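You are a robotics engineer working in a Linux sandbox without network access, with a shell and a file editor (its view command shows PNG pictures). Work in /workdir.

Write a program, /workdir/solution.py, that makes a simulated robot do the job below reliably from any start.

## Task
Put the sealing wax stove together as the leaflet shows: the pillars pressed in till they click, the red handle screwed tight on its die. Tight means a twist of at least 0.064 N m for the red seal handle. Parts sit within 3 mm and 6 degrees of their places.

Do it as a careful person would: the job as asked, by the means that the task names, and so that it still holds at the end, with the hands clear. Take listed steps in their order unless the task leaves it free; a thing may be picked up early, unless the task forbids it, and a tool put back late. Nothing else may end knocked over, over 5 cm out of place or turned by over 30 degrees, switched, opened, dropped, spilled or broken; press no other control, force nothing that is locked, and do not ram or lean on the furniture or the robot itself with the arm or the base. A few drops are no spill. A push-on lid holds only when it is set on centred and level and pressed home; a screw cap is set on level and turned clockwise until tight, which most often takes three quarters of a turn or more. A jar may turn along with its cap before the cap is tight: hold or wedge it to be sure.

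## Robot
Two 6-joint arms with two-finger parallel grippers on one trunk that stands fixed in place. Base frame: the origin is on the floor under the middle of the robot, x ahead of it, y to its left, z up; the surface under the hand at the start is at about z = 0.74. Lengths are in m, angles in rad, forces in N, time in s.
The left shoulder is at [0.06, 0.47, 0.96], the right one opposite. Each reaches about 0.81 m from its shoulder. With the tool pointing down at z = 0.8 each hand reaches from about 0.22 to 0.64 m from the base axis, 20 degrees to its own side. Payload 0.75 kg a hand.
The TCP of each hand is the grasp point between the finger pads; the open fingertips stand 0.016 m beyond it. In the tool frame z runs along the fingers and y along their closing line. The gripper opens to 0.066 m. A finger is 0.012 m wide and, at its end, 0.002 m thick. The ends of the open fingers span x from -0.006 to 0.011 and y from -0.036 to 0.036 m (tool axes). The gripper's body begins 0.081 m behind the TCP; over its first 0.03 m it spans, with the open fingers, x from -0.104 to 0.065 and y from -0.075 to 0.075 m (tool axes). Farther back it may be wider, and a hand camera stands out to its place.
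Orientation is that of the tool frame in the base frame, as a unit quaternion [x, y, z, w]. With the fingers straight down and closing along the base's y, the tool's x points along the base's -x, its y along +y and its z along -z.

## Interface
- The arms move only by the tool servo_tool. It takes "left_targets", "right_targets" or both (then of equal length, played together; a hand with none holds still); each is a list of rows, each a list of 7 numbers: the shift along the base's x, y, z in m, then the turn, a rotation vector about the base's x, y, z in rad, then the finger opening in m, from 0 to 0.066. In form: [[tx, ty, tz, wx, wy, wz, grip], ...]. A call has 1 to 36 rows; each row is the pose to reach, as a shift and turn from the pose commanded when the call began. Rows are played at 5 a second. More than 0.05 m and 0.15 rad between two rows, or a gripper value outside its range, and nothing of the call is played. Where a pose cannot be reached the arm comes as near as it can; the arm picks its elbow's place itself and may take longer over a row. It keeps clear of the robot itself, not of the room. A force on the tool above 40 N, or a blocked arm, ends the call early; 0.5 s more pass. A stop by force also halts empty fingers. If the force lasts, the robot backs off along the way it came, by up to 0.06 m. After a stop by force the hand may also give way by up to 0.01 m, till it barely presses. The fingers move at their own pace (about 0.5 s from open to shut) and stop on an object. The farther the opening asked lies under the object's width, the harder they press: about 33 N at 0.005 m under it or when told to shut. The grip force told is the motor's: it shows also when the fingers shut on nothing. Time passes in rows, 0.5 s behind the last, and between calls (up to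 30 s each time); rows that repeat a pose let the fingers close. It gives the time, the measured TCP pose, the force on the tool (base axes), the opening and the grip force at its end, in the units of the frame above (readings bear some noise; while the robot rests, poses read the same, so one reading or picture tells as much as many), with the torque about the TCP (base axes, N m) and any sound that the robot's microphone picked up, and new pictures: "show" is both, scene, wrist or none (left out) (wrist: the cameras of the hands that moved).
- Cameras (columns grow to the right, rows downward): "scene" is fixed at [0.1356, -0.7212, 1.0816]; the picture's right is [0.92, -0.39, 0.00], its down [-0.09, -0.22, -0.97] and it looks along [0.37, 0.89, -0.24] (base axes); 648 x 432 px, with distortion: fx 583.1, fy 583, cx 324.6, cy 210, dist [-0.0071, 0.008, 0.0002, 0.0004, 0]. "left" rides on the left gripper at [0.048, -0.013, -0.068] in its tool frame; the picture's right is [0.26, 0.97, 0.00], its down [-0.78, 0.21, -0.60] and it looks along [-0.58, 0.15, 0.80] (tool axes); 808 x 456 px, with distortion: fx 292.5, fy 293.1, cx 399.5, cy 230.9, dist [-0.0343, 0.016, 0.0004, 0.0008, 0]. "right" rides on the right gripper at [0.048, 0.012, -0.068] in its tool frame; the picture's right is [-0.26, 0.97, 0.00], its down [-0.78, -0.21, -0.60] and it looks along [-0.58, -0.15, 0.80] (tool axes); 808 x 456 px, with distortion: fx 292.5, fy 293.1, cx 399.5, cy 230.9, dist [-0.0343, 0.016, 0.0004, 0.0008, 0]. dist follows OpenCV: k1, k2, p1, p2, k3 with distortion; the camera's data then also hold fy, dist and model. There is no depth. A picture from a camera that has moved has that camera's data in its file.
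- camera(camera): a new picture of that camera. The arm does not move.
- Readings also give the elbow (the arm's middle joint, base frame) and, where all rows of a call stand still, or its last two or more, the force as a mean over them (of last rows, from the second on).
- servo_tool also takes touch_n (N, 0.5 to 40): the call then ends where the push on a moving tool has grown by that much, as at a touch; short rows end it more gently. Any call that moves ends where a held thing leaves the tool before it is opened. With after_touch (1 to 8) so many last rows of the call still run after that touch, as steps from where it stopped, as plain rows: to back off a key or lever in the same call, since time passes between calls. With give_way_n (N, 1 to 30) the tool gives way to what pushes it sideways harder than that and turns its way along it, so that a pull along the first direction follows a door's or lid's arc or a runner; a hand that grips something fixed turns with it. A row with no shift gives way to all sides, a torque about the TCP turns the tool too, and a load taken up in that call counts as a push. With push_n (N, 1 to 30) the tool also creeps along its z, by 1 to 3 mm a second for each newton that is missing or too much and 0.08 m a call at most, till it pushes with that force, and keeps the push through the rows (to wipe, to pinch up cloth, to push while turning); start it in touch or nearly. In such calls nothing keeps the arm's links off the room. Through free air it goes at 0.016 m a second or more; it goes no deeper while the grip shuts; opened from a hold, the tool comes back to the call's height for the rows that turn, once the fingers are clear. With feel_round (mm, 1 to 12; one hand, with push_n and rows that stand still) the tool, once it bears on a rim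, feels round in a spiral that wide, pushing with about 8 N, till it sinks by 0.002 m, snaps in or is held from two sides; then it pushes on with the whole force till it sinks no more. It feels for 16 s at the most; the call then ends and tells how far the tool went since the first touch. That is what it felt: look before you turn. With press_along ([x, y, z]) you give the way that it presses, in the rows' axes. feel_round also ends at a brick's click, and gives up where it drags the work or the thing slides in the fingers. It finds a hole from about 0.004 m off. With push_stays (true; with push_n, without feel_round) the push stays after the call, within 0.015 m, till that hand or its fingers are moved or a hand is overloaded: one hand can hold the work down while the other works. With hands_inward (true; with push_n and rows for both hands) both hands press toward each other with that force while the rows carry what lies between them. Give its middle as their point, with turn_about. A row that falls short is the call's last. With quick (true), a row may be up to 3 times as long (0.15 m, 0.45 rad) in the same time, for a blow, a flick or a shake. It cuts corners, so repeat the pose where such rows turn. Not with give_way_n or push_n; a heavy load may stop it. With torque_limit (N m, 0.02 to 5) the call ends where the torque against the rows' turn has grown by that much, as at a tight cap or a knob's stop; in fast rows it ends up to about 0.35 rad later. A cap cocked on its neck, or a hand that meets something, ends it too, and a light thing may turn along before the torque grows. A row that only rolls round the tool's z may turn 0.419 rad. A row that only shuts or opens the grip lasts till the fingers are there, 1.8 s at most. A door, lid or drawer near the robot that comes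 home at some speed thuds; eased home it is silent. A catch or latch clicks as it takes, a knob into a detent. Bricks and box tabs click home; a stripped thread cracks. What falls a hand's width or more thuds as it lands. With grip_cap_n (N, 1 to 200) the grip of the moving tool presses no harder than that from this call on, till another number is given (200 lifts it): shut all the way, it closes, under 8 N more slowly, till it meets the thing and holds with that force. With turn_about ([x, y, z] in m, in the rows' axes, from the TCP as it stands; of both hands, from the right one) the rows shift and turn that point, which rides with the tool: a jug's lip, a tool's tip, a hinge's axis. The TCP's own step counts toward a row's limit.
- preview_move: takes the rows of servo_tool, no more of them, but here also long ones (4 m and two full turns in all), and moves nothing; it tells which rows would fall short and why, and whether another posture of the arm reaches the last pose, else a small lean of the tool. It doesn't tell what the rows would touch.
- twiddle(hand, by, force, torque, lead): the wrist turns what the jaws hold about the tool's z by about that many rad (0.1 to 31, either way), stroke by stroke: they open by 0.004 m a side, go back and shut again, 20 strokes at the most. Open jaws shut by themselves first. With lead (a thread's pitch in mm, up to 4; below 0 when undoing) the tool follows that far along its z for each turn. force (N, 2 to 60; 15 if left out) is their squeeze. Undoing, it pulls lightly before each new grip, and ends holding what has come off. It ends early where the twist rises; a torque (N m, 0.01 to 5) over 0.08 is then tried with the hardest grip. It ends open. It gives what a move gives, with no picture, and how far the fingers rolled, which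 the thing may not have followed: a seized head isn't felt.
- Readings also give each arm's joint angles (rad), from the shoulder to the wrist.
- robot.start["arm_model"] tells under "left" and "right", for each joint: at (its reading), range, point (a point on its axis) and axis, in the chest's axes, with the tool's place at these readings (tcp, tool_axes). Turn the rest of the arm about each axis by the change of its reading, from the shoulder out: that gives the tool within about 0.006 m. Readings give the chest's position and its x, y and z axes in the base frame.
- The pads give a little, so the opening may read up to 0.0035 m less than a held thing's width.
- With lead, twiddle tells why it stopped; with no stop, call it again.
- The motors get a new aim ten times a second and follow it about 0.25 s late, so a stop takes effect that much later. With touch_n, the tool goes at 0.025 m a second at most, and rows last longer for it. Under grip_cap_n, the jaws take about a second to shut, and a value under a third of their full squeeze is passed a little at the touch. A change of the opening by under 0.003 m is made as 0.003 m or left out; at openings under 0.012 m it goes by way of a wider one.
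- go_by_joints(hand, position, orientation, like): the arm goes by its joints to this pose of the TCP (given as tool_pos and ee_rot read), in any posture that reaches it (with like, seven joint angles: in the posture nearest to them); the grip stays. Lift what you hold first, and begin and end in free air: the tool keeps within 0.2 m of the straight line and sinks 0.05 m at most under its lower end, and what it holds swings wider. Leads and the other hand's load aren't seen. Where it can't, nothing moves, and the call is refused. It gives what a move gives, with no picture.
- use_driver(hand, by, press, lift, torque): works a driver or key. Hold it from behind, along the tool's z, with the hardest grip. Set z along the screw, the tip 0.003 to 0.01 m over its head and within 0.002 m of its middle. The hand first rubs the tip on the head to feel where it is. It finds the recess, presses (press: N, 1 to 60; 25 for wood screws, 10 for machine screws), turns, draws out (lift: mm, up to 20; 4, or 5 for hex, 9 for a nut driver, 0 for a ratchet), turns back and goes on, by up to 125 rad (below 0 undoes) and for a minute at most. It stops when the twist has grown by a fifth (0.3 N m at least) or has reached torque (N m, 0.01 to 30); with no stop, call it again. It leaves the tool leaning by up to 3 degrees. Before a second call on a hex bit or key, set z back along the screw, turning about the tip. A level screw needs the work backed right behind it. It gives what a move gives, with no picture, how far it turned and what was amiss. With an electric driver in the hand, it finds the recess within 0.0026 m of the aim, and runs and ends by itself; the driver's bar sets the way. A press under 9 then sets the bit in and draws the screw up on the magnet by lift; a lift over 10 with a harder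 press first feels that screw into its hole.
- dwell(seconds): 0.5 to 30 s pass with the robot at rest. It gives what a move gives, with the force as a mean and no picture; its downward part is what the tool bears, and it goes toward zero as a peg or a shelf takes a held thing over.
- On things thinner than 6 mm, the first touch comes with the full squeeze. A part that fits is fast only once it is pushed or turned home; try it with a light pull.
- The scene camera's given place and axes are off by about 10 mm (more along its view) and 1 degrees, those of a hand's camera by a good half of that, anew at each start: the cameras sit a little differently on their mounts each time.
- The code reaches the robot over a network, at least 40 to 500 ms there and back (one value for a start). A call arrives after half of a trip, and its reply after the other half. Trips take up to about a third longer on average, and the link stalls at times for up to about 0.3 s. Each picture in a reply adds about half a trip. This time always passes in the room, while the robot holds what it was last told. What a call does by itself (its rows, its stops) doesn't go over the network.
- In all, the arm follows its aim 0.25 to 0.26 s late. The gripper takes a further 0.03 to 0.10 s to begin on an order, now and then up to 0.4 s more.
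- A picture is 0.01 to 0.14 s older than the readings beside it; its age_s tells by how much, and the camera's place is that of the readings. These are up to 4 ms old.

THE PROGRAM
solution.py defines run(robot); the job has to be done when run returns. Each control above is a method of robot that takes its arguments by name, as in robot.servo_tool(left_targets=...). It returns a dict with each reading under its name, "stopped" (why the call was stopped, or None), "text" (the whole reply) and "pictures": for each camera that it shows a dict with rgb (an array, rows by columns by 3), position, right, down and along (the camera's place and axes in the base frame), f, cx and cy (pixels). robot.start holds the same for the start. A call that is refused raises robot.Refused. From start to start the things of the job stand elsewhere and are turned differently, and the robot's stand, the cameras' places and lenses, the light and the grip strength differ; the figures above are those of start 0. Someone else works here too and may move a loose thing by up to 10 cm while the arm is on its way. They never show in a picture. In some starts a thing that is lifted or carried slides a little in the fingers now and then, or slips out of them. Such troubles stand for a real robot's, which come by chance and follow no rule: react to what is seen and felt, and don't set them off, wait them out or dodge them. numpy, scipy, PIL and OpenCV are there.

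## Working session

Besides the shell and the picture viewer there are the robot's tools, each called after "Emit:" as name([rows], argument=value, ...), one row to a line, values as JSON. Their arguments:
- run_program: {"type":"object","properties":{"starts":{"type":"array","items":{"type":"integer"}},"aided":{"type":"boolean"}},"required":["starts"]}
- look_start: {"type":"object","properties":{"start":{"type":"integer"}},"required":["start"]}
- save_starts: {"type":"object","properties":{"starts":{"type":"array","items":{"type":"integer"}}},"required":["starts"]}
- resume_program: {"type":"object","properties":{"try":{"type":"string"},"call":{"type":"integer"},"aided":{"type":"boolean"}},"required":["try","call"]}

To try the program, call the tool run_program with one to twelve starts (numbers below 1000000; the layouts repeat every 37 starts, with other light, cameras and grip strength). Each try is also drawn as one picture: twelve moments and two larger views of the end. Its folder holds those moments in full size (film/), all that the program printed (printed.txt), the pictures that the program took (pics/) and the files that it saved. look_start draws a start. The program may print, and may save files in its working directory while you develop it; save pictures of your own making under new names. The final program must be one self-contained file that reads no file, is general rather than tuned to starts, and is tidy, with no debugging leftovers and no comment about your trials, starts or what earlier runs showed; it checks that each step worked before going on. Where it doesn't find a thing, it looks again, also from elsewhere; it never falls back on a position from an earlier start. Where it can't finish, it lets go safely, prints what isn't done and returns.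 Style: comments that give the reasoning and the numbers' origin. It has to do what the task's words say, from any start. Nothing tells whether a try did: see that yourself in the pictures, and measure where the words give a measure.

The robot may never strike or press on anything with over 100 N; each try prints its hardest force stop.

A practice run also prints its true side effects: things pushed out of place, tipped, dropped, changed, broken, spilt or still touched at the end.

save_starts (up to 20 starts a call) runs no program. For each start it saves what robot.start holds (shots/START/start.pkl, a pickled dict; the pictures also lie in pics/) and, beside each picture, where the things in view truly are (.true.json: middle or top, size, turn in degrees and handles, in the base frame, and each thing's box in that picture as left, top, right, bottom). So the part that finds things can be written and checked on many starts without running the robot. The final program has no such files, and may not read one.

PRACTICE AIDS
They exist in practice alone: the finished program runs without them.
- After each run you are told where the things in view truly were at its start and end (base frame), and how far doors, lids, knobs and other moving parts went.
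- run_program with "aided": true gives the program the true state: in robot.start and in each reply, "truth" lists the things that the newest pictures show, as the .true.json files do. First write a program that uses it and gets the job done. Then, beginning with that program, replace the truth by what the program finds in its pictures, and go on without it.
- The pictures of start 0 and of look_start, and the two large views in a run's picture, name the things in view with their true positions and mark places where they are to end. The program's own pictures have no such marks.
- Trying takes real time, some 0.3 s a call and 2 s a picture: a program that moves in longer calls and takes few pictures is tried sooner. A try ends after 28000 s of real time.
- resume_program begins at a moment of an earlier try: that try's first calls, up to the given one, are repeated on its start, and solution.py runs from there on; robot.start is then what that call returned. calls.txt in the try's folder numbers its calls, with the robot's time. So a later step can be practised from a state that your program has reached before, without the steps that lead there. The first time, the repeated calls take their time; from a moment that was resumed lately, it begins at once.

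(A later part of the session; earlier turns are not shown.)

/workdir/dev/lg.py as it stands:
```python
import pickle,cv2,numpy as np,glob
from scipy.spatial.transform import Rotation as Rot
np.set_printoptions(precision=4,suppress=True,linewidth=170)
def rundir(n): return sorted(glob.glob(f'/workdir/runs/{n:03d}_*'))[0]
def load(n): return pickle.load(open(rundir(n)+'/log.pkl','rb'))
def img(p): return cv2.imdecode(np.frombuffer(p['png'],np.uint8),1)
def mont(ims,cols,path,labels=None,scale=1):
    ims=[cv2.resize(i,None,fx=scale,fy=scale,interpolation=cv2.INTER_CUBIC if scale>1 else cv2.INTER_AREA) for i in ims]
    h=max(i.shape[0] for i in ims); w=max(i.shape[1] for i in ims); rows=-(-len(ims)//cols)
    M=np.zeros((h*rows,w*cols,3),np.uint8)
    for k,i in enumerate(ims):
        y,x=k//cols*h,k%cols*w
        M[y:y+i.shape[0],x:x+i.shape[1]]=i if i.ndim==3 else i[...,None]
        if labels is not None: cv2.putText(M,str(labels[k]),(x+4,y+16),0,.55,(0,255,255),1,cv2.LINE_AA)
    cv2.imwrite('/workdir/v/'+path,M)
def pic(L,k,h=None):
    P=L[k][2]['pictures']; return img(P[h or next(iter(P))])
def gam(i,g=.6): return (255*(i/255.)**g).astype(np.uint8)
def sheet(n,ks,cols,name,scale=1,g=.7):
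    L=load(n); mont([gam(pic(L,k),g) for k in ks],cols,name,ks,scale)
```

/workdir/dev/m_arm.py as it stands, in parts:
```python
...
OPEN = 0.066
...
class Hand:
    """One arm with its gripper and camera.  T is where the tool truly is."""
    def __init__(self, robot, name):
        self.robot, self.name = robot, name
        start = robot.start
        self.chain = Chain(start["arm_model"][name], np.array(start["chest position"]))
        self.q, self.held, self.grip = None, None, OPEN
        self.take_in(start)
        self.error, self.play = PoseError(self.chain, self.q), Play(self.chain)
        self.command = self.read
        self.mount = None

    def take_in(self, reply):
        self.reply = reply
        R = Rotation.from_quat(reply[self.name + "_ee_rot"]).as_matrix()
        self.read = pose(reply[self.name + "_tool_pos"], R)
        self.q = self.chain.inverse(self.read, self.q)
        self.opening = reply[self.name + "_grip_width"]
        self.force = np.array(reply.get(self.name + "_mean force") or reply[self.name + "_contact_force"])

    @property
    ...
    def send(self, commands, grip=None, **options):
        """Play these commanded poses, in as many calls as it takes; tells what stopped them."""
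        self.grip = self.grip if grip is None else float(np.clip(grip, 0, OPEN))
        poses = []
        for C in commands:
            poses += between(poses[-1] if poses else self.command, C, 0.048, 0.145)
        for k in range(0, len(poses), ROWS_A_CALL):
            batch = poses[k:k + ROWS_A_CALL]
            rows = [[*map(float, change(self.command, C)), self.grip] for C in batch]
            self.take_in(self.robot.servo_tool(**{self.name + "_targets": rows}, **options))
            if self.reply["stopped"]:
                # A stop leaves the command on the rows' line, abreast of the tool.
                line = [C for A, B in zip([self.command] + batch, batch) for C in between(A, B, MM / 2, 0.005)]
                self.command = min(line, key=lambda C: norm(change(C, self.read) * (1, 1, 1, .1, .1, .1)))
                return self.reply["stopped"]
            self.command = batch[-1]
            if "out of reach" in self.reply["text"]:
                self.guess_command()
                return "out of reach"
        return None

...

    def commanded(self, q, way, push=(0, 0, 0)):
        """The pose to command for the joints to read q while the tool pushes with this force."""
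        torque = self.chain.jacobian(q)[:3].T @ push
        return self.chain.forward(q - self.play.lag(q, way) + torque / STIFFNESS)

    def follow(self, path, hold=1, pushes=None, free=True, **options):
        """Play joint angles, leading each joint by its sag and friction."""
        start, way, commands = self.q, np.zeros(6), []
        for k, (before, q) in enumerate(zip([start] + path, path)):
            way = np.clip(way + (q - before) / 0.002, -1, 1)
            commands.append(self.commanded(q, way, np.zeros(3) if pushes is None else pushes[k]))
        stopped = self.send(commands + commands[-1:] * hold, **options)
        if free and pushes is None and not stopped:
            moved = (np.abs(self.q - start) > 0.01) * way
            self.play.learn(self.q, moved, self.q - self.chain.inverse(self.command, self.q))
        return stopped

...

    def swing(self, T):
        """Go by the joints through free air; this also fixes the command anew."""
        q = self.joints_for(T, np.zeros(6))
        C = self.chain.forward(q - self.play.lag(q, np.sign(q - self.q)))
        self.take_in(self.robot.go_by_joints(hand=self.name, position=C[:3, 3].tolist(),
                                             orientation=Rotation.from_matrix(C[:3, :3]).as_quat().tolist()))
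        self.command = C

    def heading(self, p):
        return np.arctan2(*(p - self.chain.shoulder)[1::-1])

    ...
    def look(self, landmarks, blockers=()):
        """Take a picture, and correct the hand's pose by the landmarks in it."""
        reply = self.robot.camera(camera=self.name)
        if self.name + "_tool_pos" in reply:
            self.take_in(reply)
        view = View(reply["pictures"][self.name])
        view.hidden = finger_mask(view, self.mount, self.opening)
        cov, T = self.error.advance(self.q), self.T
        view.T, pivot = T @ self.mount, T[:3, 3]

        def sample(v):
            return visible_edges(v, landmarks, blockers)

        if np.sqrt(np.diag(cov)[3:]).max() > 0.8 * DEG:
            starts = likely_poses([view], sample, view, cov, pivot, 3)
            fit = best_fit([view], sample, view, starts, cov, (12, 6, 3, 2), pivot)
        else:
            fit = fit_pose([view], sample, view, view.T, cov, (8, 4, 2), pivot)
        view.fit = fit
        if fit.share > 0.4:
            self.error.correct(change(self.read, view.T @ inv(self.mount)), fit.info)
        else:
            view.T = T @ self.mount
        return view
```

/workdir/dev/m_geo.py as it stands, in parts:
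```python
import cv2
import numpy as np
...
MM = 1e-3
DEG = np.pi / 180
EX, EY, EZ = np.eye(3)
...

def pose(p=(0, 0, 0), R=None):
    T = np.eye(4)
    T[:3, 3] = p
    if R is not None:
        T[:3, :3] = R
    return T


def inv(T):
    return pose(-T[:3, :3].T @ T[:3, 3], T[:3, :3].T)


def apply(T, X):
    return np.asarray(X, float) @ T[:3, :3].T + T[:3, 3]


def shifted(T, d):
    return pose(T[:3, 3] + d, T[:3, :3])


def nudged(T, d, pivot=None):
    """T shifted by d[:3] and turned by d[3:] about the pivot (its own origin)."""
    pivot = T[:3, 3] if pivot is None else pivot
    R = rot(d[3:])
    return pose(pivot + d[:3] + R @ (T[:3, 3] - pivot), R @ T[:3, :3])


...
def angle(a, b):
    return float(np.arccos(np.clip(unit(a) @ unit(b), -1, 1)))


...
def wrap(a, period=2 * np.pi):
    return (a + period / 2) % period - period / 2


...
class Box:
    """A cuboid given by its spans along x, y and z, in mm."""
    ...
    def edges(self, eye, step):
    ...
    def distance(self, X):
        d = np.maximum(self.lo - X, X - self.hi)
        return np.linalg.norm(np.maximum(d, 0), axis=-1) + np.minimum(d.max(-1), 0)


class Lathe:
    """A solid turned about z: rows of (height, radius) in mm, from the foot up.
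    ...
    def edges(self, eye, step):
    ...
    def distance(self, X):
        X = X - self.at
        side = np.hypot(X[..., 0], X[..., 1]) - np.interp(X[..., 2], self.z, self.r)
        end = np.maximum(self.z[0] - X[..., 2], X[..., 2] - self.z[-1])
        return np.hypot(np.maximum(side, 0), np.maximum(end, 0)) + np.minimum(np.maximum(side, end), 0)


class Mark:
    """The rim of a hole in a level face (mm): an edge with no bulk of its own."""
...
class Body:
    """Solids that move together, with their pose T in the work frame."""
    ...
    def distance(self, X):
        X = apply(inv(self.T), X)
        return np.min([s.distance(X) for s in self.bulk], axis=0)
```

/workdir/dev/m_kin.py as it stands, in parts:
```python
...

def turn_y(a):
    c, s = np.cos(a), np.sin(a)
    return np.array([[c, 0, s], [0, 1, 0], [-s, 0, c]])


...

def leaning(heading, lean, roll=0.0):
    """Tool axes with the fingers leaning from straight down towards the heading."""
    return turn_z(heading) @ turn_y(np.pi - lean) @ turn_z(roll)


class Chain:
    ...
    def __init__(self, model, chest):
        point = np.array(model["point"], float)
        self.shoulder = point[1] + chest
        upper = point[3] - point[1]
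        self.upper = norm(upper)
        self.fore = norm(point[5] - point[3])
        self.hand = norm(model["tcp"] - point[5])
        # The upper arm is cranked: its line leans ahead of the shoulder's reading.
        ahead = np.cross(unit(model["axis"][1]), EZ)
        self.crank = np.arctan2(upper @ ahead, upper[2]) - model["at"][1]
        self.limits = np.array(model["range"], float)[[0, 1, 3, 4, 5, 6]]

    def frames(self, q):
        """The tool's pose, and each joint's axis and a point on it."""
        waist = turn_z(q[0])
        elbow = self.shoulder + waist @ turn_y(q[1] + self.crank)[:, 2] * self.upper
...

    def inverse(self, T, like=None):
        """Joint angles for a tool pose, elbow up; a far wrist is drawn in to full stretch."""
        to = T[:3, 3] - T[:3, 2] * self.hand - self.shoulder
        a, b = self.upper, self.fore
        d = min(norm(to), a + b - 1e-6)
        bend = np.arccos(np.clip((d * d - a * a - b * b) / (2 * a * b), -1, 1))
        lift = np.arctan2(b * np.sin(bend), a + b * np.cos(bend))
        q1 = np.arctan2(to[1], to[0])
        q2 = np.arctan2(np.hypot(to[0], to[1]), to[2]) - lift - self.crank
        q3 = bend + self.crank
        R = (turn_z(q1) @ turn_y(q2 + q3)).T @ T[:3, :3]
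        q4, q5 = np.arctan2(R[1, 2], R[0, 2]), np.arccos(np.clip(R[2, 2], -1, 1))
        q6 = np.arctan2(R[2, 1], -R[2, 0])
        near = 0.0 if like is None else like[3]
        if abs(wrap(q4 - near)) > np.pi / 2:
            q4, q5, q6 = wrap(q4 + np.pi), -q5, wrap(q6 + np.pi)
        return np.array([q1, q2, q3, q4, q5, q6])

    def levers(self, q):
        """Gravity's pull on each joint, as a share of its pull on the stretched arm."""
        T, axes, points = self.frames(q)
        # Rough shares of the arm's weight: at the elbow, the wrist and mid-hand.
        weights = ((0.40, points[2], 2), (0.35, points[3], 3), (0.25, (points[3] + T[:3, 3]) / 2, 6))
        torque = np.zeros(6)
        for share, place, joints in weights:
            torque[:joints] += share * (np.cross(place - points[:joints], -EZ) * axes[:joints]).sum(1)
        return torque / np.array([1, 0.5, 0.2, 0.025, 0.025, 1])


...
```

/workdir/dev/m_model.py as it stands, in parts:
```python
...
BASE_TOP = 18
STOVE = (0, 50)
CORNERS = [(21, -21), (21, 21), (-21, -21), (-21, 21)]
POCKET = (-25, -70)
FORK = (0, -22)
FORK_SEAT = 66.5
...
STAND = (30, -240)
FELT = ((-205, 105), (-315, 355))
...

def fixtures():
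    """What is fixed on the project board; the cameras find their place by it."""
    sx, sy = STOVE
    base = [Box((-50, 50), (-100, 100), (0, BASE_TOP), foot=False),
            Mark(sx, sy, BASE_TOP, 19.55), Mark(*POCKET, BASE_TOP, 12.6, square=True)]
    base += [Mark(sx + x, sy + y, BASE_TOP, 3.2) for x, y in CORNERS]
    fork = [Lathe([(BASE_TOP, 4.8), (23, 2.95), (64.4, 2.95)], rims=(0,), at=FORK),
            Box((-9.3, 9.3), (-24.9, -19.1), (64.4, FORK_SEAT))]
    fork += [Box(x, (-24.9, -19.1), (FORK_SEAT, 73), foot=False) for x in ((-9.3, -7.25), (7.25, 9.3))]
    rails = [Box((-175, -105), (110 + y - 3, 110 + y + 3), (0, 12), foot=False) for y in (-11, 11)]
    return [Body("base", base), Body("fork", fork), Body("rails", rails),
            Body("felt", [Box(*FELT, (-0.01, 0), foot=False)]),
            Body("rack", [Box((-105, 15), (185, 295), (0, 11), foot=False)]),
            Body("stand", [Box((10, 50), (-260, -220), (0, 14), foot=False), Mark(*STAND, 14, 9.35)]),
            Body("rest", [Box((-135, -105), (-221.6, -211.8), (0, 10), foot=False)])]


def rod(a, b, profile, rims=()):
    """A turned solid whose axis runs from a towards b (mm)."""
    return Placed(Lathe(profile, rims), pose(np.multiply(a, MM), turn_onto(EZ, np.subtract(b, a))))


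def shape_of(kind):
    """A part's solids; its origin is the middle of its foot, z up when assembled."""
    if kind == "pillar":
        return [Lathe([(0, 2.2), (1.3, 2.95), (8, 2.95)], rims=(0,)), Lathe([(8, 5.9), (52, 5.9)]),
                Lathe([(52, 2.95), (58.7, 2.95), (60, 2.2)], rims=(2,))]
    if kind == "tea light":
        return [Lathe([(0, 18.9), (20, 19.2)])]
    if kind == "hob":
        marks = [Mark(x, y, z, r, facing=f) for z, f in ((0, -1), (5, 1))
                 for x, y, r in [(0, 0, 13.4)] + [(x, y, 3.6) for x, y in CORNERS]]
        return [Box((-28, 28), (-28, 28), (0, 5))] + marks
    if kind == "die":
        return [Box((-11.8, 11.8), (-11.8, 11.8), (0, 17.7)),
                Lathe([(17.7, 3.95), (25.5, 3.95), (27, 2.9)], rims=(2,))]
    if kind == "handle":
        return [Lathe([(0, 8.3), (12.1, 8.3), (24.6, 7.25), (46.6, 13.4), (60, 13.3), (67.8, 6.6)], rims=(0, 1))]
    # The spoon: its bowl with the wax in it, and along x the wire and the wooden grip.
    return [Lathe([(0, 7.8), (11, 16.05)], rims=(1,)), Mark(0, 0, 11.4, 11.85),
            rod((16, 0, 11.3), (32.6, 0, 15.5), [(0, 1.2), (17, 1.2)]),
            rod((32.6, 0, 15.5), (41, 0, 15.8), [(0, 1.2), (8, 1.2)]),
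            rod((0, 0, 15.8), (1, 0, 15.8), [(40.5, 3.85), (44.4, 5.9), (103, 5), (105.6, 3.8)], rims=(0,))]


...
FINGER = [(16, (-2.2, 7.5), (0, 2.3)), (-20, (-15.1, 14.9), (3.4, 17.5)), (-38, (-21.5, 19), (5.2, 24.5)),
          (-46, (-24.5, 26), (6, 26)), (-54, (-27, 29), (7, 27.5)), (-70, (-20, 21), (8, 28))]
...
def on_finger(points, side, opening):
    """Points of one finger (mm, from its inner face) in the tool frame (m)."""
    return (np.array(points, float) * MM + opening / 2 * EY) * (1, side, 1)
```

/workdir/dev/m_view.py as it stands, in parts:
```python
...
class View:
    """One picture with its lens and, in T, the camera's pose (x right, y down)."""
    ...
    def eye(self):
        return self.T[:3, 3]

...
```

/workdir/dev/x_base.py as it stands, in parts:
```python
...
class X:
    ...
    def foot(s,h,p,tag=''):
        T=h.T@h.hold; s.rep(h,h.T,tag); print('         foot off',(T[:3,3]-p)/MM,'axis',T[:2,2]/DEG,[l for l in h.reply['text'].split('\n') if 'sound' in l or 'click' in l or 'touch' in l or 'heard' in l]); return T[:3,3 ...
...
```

```bash
cd /workdir/dev; python - <<'EOF'
import re
s=open('m_kin.py').read()
a=s.index('def turn_y(a):'); b=s.index('def leaning(')
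s=s[:a]+'''def turn_about(axis, a):
    """Rotations about a coordinate axis, by one angle or by an array of them."""
    i, j = (axis + 1) % 3, (axis + 2) % 3
    R = np.zeros(np.shape(a) + (3, 3))
    R[..., axis, axis] = 1
    R[..., i, i] = R[..., j, j] = np.cos(a)
    R[..., j, i] = np.sin(a)
    R[..., i, j] = -R[..., j, i]
    return R


def turn_y(a):
    return turn_about(1, a)


def turn_z(a):
    return turn_about(2, a)


'''+s[b:]
s=s.replace('''        self.limits = np.array(model["range"], float)[[0, 1, 3, 4, 5, 6]]
''','''        self.limits = np.array(model["range"], float)[[0, 1, 3, 4, 5, 6]]
        # One arm is the other's mirror image: it counts its z joints the other way.
        mirror = np.sign(model["axis"][0][2])
        self.signs = np.array([mirror, 1, 1, mirror, 1, mirror])
''')
a=s.index('    def inverse(self'); b=s.index('    def levers(')
s=s[:a]+'''    def to_wrist(self, T):
        return T[..., :3, 3] - T[..., :3, 2] * self.hand - self.shoulder

    def inverse(self, T, like=None):
        """Joint angles for tool poses, elbow up; a far wrist is drawn in to full stretch."""
        x, y, z = np.moveaxis(self.to_wrist(T), -1, 0)
        a, b = self.upper, self.fore
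        bend = np.arccos(np.clip((x * x + y * y + z * z - a * a - b * b) / (2 * a * b), -1, 1))
        lift = np.arctan2(b * np.sin(bend), a + b * np.cos(bend))
        q1, q2, q3 = np.arctan2(y, x), np.arctan2(np.hypot(x, y), z) - lift - self.crank, bend + self.crank
        R = (turn_z(q1) @ turn_y(q2 + q3)).swapaxes(-1, -2) @ T[..., :3, :3]
        q4, q5 = np.arctan2(R[..., 1, 2], R[..., 0, 2]), np.arccos(np.clip(R[..., 2, 2], -1, 1))
        q6 = np.arctan2(R[..., 2, 1], -R[..., 2, 0])
        # The wrist has two postures for each pose; take the one nearer to `like`.
        flip = np.abs(wrap(q4 - (0.0 if like is None else like[3]))) > np.pi / 2
        return np.stack([q1, q2, q3, wrap(q4 + np.pi * flip), q5 * (1 - 2 * flip), wrap(q6 + np.pi * flip)], -1)

    def strain(self, q):
        """How awkward these postures are for fine work; infinite beyond the joints' range."""
        spare = np.minimum(q - self.limits[:, 0], self.limits[:, 1] - q) - (0, 0.03, 0.05, 0, 0.1, 0.15)
        bend = q[..., 2] - self.crank
        # A stretched arm steers coarsely, and a straight wrist can't steer sideways.
        cost = (np.clip(0.8 - bend, 0, None) / 0.4) ** 2 + 0.15 * q[..., 3] ** 2 + 0.05 * q[..., 5] ** 2
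        cost += (0.2 + np.sin(q[..., 3]) ** 2) * 2 * np.exp(-(q[..., 4] / 0.25) ** 2)
        return np.where((spare.min(-1) > 0) & (bend > 0.3), cost, np.inf)

'''+s[b:]
open('m_kin.py','w').write(s)

s=open('m_geo.py').read()
s=s.replace('''def pose(p=(0, 0, 0), R=None):
    T = np.eye(4)
    T[:3, 3] = p
    if R is not None:
        T[:3, :3] = R
    return T
''','''def pose(p=(0, 0, 0), R=np.eye(3)):
    """A pose from its place and axes; stacks of axes give a stack of poses."""
    T = np.zeros(np.shape(R)[:-2] + (4, 4))
    T[..., :3, :3], T[..., :3, 3], T[..., 3, 3] = R, p, 1
    return T
''')
s=s.replace('''def nudged(T, d''','''def backed(T, distance):
    """A tool pose drawn back along its fingers."""
    return shifted(T, -distance * T[:3, 2])


def nudged(T, d''')
s=s.replace('''        return np.min([s.distance(X) for s in self.bulk], axis=0)
''','''        return np.min([s.distance(X) for s in self.bulk], axis=0)

    @property
    def middle(self):
        return apply(self.T, self.bulk[0].centre)

    def outline(self, step=5 * MM):
        """Points on its edges and outlines as seen from all round, in its own frame."""
        return np.vstack([s.edges(eye, step)[0] for s in self.bulk for eye in np.vstack([np.eye(3), -np.eye(3)])])
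''')
open('m_geo.py','w').write(s)

s=open('m_model.py').read()
a=s.index('def fixtures():'); b=s.index('def rod(')
s=s[:a]+'''def fixtures():
    """What is fixed on the project board; the cameras find their place by it."""
    rails = [Box((-175, -105), (110 + y - 3, 110 + y + 3), (0, 12), foot=False) for y in (-11, 11)]
    return [Body("felt", [Box(*FELT, (-0.01, 0), foot=False)]), Body("rails", rails),
            Body("rack", [Box((-105, 15), (185, 295), (0, 11), foot=False)]),
            Body("stand", [Box((10, 50), (-260, -220), (0, 14), foot=False), Mark(*STAND, 14, 9.35)]),
            Body("rest", [Box((-135, -105), (-221.6, -211.8), (0, 10), foot=False)])]


def base_shape():
    """The walnut base with its recesses and the spoon's fork; it lies loose on the felt."""
    sx, sy = STOVE
    solids = [Box((-50, 50), (-100, 100), (0, BASE_TOP), foot=False),
              Mark(sx, sy, BASE_TOP, 19.55), Mark(*POCKET, BASE_TOP, 12.6, square=True),
              Lathe([(BASE_TOP, 4.8), (23, 2.95), (64.4, 2.95)], rims=(0,), at=FORK),
              Box((-9.3, 9.3), (-24.9, -19.1), (64.4, FORK_SEAT))]
    solids += [Box(x, (-24.9, -19.1), (FORK_SEAT, 73), foot=False) for x in ((-9.3, -7.25), (7.25, 9.3))]
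    return solids + [Mark(sx + x, sy + y, BASE_TOP, 3.2) for x, y in CORNERS]


'''+s[b:]
s=s.replace('''        return [Lathe([(0, 2.2), (1.3, 2.95), (8, 2.95)], rims=(0,)), Lathe([(8, 5.9), (52, 5.9)]),
''','''        return [Lathe([(8, 5.9), (52, 5.9)]), Lathe([(0, 2.2), (1.3, 2.95), (8, 2.95)], rims=(0,)),
''')
s+='''

# The rest of the hand, as cross-sections (z, span of x, span of y): the fingers'
# rail, the hand camera, a second camera's housing opposite it, and the wrist.
HOUSINGS = [[(-70, (-40, 30), (-75, 75)), (-115, (-40, 30), (-75, 75))],
            [(-70, (35, 60), (-28, 28)), (-82, (30, 65), (-28, 28)), (-111, (30, 65), (-28, 28))],
            [(-92, (-98, -62), (-28, 28)), (-120, (-112, -40), (-28, 28)), (-142, (-100, -35), (-28, 28))],
            [(-115, (-35, 35), (-45, 45)), (-230, (-35, 35), (-35, 35))]]


def skin(sections, step):
    """Points about `step` apart on a solid lofted through these cross-sections."""
    def between_ends(a, b):
        return np.linspace(a, b, 2 + int(np.abs(np.subtract(b, a)).max() / step))

    rows = np.array([(z, *xs, *ys) for z, xs, ys in sections], float)
    points = []
    for k, (z, x0, x1, y0, y1) in enumerate(np.vstack([between_ends(a, b) for a, b in zip(rows, rows[1:])])):
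        points += [(x, y, z) for x in between_ends(x0, x1) for y in between_ends(y0, y1)
                   if k == 0 or x in (x0, x1) or y in (y0, y1)]
    return np.array(points)


FINGER_SKIN = np.vstack([skin(FINGER[:2], 4), skin(FINGER[1:], 9)])
HOUSING_SKIN = np.vstack([skin(sections, 12) for sections in HOUSINGS]) * MM
HAND_CORNERS = np.array([(x, y, z) for z, xs, ys in sum(HOUSINGS, []) for x in xs for y in ys]) * MM


def hand_skin(opening):
    return np.vstack([on_finger(FINGER_SKIN, side, opening) for side in (-1, 1)] + [HOUSING_SKIN])
'''
open('m_model.py','w').write(s)

s=open('m_arm.py').read()
s=s.replace('''        self.q, self.held, self.grip = None, None, OPEN
''','''        self.held, self.hold, self.grip = None, None, OPEN
''')
s=s.replace('''        self.command = self.read
        self.mount = None
''','''        self.command, self.in_step = self.read, False
        self.mount = None
''')
s=s.replace('''        self.q = self.chain.inverse(self.read, self.q)
        self.opening = reply[self.name + "_grip_width"]
        self.force = np.array(reply.get(self.name + "_mean force") or reply[self.name + "_contact_force"])
''','''        angles = np.delete(reply[self.name + "_joint angles"], 2) * self.chain.signs
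        self.q = self.chain.inverse(self.read, angles)
        self.opening = reply[self.name + "_grip_width"]
''')
a=s.index('            if self.reply["stopped"]:'); b=s.index('    def commanded(')
s=s[:a]+'''            if self.reply["stopped"] or "out of reach" in self.reply["text"]:
                # The robot then takes the measured pose for its command.
                self.command, self.in_step = self.read, False
                return self.reply["stopped"] or "out of reach"
            self.command = batch[-1]
        return None

    def squeeze(self, opening, force=200):
        """Move the fingers alone; such a row lasts till they are there."""
        self.send([self.command], grip=opening, grip_cap_n=force)

'''+s[b:]
s=s.replace("if free and pushes is None and not stopped:","if free and self.in_step and pushes is None:")
a=s.index('    def swing(self'); b=s.index('    def heading(')
s=s[:a]+'''    def swing(self, q):
        """Go by the joints through free air; this also fixes the command anew."""
        C = self.commanded(q, np.sign(q - self.q))
        self.take_in(self.robot.go_by_joints(
            hand=self.name, position=C[:3, 3].tolist(), like=np.insert(q * self.chain.signs, 2, 0).tolist(),
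            orientation=Rotation.from_matrix(C[:3, :3]).as_quat().tolist()))
        self.in_step = not self.reply["stopped"]
        self.command = C if self.in_step else self.read

    def strain(self, T):
        """How awkward each of these true tool poses is to work at."""
        return self.chain.strain(self.chain.inverse(T @ inv(self.T) @ self.read))

'''+s[b:]
s=s.replace('''        reply = self.robot.camera(camera=self.name)
        if self.name + "_tool_pos" in reply:
            self.take_in(reply)
        view = View(reply["pictures"][self.name])
''','''        view = View(self.robot.camera(camera=self.name)["pictures"][self.name])
''')
open('m_arm.py','w').write(s)
EOF
cat > m_plan.py <<'EOF'
from m_arm import *
# -------------------------------------------------------- ways to hold a part

PINCH = np.array([2.6, 0, 12]) * MM  # where the pads bear: 4 mm behind the fingertips


def tool_poses(places, bearings, leans, sides=(0,), depths=(0,)):
    """Tool poses in a part's frame, and how little each is liked (mm and degrees).

    The fingers pinch at a place, close across a bearing, and lean from the
    part's axis; at a positive lean the camera is on the low side, where it sees
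    the part's foot.  `sides` tilts the closing line, for a lying round grip.
    """
    poses, costs = [], []
    for (n, place), bearing, lean, side, depth in product(enumerate(places), bearings, leans, sides, depths):
        R = turn_about(0, side * DEG) @ leaning(bearing * DEG, lean * DEG)
        poses.append(pose(np.multiply(place, MM) - R @ (PINCH - depth * MM * EZ), R))
        costs.append(((lean - 15) / 35) ** 2 + (side / 15) ** 2 + abs(depth - depths[0]) / 3 + 1.5 * n)
    return np.array(poses), np.array(costs)


class Kind:
    """What goes for all parts of one kind; lengths are given in mm."""

    def __init__(self, name, width, opening, entry, turns, grasps, rest=(0, 0), force=200):
        self.name, self.force, self.solids = name, force, shape_of(name)
        # Its width at the pinch, the opening to go round it, and how deep it enters its seat.
        self.width, self.opening, self.entry = width * MM, opening * MM, entry * MM
        # The turns about its axis that leave it looking the same.
        self.turns = pose(R=turn_z(np.arange(turns) * 2 * np.pi / turns))
        self.grasps, self.dislike = (np.concatenate(a) for a in zip(*grasps))
        # How it lies on a flat top when left alone: its origin's height, and its tilt.
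        self.rest = pose(rest[0] * MM * EZ, turn_y(rest[1] * DEG))
        self.points = Body(name, self.solids).outline()


def kinds():
    all_round, square = range(0, 360, 15), range(0, 360, 90)
    steep, flat = range(-40, 50, 5), range(40, 70, 5)
    table = [
        # The cup is thin aluminium: 10 N holds its 15 g and leaves no dent.
        Kind("tea light", 38, 56, 9, 24, [tool_poses([(0, 0, 13)], all_round, steep)], force=10),
        Kind("pillar", 11.8, 30, 8, 24, [tool_poses([(0, 0, 27)], all_round, [*steep, *flat], depths=(0, -2))],
             rest=(5.9, 90)),
        Kind("hob", 56, 66, 8, 4, [tool_poses([(0, 0, 2.5)], square, steep, depths=(0, -2))]),
        Kind("spoon", 11.5, 28, 8, 1, [tool_poses([(52, 0, 15.8), (90, 0, 15.8)], (0, 180), steep,
                                                  sides=range(-30, 31, 5), depths=(0, -2))], rest=(0.9, 6.5)),
        Kind("die", 23.6, 40, 10, 4, [tool_poses([(0, 0, 13)], square, [*steep, *flat])]),
        Kind("handle", 26.6, 44, 9, 24, [tool_poses([(0, 0, 52)], all_round, [*steep, *flat], depths=(2, 0))],
             rest=(8.3, 83.8))]
    return {kind.name: kind for kind in table}


class Part(Body):
    """A part of the kit.  `seat` is its place in the base's frame."""

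    def __init__(self, kind, seat, T=None):
        super().__init__(kind.name, kind.solids, T)
        self.kind, self.seat, self.seated = kind, seat, False
        self.views = []


def room(X, bodies):
    """How far each point is from the nearest of these bodies, up to 5 cm."""
    gap = np.full(len(X), 0.05)
    for body in bodies:
        local = apply(inv(body.T), X)
        for s in body.bulk:
            near = ((local - s.centre) ** 2).sum(1) < (s.span + 0.05) ** 2
            if near.any():
                gap[near] = np.minimum(gap[near], s.distance(local[near]))
    return gap


def clearance(T, opening, bodies):
    """The hand's room to spare beyond its errors: 1 mm at the tips, 8 mm at its body."""
    X = hand_skin(opening)
    return (room(apply(T, X), bodies) - np.interp(X[:, 2], (-70 * MM, 16 * MM), (8 * MM, 1 * MM))).min()


def crowding(T, opening, bodies):
    """A cost for a tight approach along the fingers to this pose; infinite if it collides."""
    spare = clearance(T, opening, bodies)
    if spare > 0:
        spare = min(spare, clearance(backed(T, 0.02), opening, bodies), clearance(backed(T, 0.05), opening, bodies))
    return 2 * max(0.0, 1 - spare / (4 * MM)) ** 2 if spare > 0 else np.inf


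def pose_costs(hand, T, floor):
    """Quick costs of many tool poses: the arm's strain, and nothing under the floor."""
    low = (T[..., 2, :3] @ HAND_CORNERS.T).min(-1) + T[..., 2, 3]
    level = np.abs(T[..., 2, 1]) < 0.55
    return np.where((low > floor + 8 * MM) & level, hand.strain(T), np.inf)


def cheapest(costs, extra, tries=150):
    """The index for which costs + extra(index) is least; extra is slow and never negative."""
    best, least = None, np.inf
    for k in np.argsort(costs, axis=None)[:tries]:
        index = np.unravel_index(k, costs.shape)
        if costs[index] + 0.2 >= least:
            break
        total = costs[index] + extra(*index)
        if total < least:
            best, least = index, total
    return best, least


class Transfer:
    """The best way for one hand to take a part from a pose to any of some goals."""

    def __init__(self, hand, kind, start, goals, bodies, floor):
        self.hand, self.grasp, self.goal = hand, None, None
        picks = start @ kind.grasps
        places = goals[:, None] @ kind.grasps
        place_costs = pose_costs(hand, places, floor)

        def place(g):
            return cheapest(place_costs[:, g], lambda k: crowding(places[k, g], kind.width + 0.012, bodies), 8)

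        def extra(g):
            cost = crowding(picks[g], kind.opening, bodies)
            return cost + place(g)[1] - place_costs[:, g].min() if cost < np.inf else cost

        best, self.cost = cheapest(pose_costs(hand, picks, floor) + kind.dislike + place_costs.min(0), extra)
        if best is not None:
            self.grasp, self.goal = kind.grasps[best[0]], goals[place(best[0])[0][0]]
EOF
sed -i 's/^import cv2$/from itertools import product\n\nimport cv2/' m_geo.py
python - <<'EOF'
import time
from lg import *
from m_plan import *
class R: pass
r=R(); r.start=pickle.load(open('/workdir/shots/2/start.pkl','rb'))
t=time.time(); K=kinds(); print('kinds',time.time()-t,len(hand_skin(.03)),{k:(len(v.grasps),len(v.points)) for k,v in K.items()})
H=[Hand(r,'left'),Hand(r,'right')]
for O in [(.505,.03),(.555,.13),(.605,.03),(.605,.08)]:
    W=pose([*O,.747]); fx=fixtures()+[Body('base',base_shape()),Body('ground',[Box((-900,900),(-900,900),(-100,-7)),Box(*FELT,(-100,0))])]
    for b in fx: b.T=W@b.T
    at=lambda *p:W@pose(np.array(p)*MM)
    for name,st,seat in [('tea light',at(-170,250,0),at(0,50,9)),('pillar',at(-80,270,3),at(21,29,10)),('pillar',at(-80,210,3),at(-21,29,10)),('hob',at(-140,110,12),at(0,50,62)),('spoon',at(-120,-100,0)@K['spoon'].rest,at(0,50,59)@pose(R=turn_z(-np.pi/2))),('die',at(-120,-150,0),at(-25,-70,8)),('handle',at(-100,-150,0)@pose(R=turn_z(3.))@K['handle'].rest,at(-25,-70,26))]:
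        out=''
        for h in H:
            t=time.time(); p=Transfer(h,K[name],st,seat@K[name].turns,fx,.74); out+=' | %s %.2f t%.2f'%(h.name,p.cost,time.time()-t)
            if p.grasp is not None: out+=' lean %.0f %.0f q %s'%(angle((st@p.grasp)[:3,2],-EZ)/DEG,angle((p.goal@p.grasp)[:3,2],-EZ)/DEG,np.round(h.chain.inverse(p.goal@p.grasp),1))
        print(O,name,out)
EOF
```

```text
kinds 0.17081260681152344 1569 {'tea light': (432, 172), 'pillar': (1152, 392), 'hob': (144, 192), 'spoon': (1872, 574), 'die': (96, 204), 'handle': (1152, 248)}
(0.505, 0.03) tea light  | left inf t2.55 | right inf t0.01
(0.505, 0.03) pillar  | left 0.10 t0.05 lean 15 15 q [-0.7  1.   0.9 -0.   1.   0.1] | right inf t0.03
(0.505, 0.03) pillar  | left 0.01 t0.04 lean 15 15 q [-0.8  0.9  1.1 -0.   0.9  0. ] | right inf t0.03
(0.505, 0.03) hob  | left 0.13 t0.02 lean 15 15 q [-0.8  0.9  1.   0.2  1.1 -0.9] | right inf t0.00
(0.505, 0.03) spoon  | left 1.95 t0.06 lean 34 40 q [-0.6  0.9  1.  -0.8  1.   1.3] | right 3.67 t0.08 lean 30 25 q [ 0.8  1.   0.7  0.1  1.  -0.8]
(0.505, 0.03) die  | left inf t0.09 | right inf t0.57
(0.505, 0.03) handle  | left 1.17 t0.06 lean 44 40 q [-0.9  0.8  1.2  0.2  0.4 -0.3] | right 0.63 t0.04 lean 49 35 q [ 0.8  0.7  1.5 -0.   0.4  0. ]
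(0.555, 0.13) tea light  | left inf t2.57 | right inf t0.01
(0.555, 0.13) pillar  | left 0.02 t0.04 lean 15 15 q [-0.5  0.9  1.1  0.   0.9 -0. ] | right inf t0.03
(0.555, 0.13) pillar  | left 0.01 t0.04 lean 15 15 q [-0.6  0.8  1.3  0.   0.8 -0.1] | right inf t0.03
(0.555, 0.13) hob  | left 0.08 t0.02 lean 10 10 q [-0.6  0.8  1.1  0.1  1.1 -0.6] | right inf t0.00
(0.555, 0.13) spoon  | left 0.34 t0.02 lean 18 25 q [-0.5  0.9  1.  -0.4  1.1  1.3] | right inf t0.00
(0.555, 0.13) die  | left inf t0.27 | right inf t0.00
(0.555, 0.13) handle  | left 0.64 t0.04 lean 49 35 q [-0.7  0.7  1.4 -0.1  0.5  0.2] | right 0.92 t0.04 lean 44 40 q [ 0.9  1.   0.8 -0.1  0.6  0.1]
(0.605, 0.03) tea light  | left inf t1.87 | right inf t0.01
(0.605, 0.03) pillar  | left 0.87 t0.06 lean 40 40 q [-0.7  1.   0.9  0.2  0.5 -0.3] | right inf t0.04
(0.605, 0.03) pillar  | left 0.39 t0.05 lean 30 30 q [-0.6  1.   1.  -0.1  0.7  0.2] | right inf t0.04
(0.605, 0.03) hob  | left 0.95 t0.02 lean 35 35 q [-0.7  1.   0.8  0.5  0.9 -1. ] | right inf t0.00
(0.605, 0.03) spoon  | left inf t0.00 | right inf t0.01
(0.605, 0.03) die  | left inf t0.00 | right inf t0.13
(0.605, 0.03) handle  | left inf t0.06 | right 0.63 t0.04 lean 49 35 q [ 0.7  0.9  1.   0.1  0.6 -0.2]
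(0.605, 0.08) tea light  | left inf t2.30 | right inf t0.01
(0.605, 0.08) pillar  | left 0.47 t0.05 lean 30 30 q [-0.6  1.   0.9  0.   0.7 -0.1] | right inf t0.03
(0.605, 0.08) pillar  | left 0.08 t0.05 lean 20 20 q [-0.6  1.   0.9  0.   0.9 -0.1] | right inf t0.03
(0.605, 0.08) hob  | left 0.38 t0.02 lean 25 25 q [-0.6  1.   0.9  0.3  1.  -0.8] | right inf t0.00
(0.605, 0.08) spoon  | left inf t0.00 | right inf t0.00
(0.605, 0.08) die  | left inf t0.00 | right inf t0.00
(0.605, 0.08) handle  | left 0.84 t0.04 lean 49 35 q [-0.7  1.   0.8 -0.1  0.7  0.1] | right 0.92 t0.04 lean 44 40 q [ 0.7  1.   0.8  0.1  0.6 -0.1]
```

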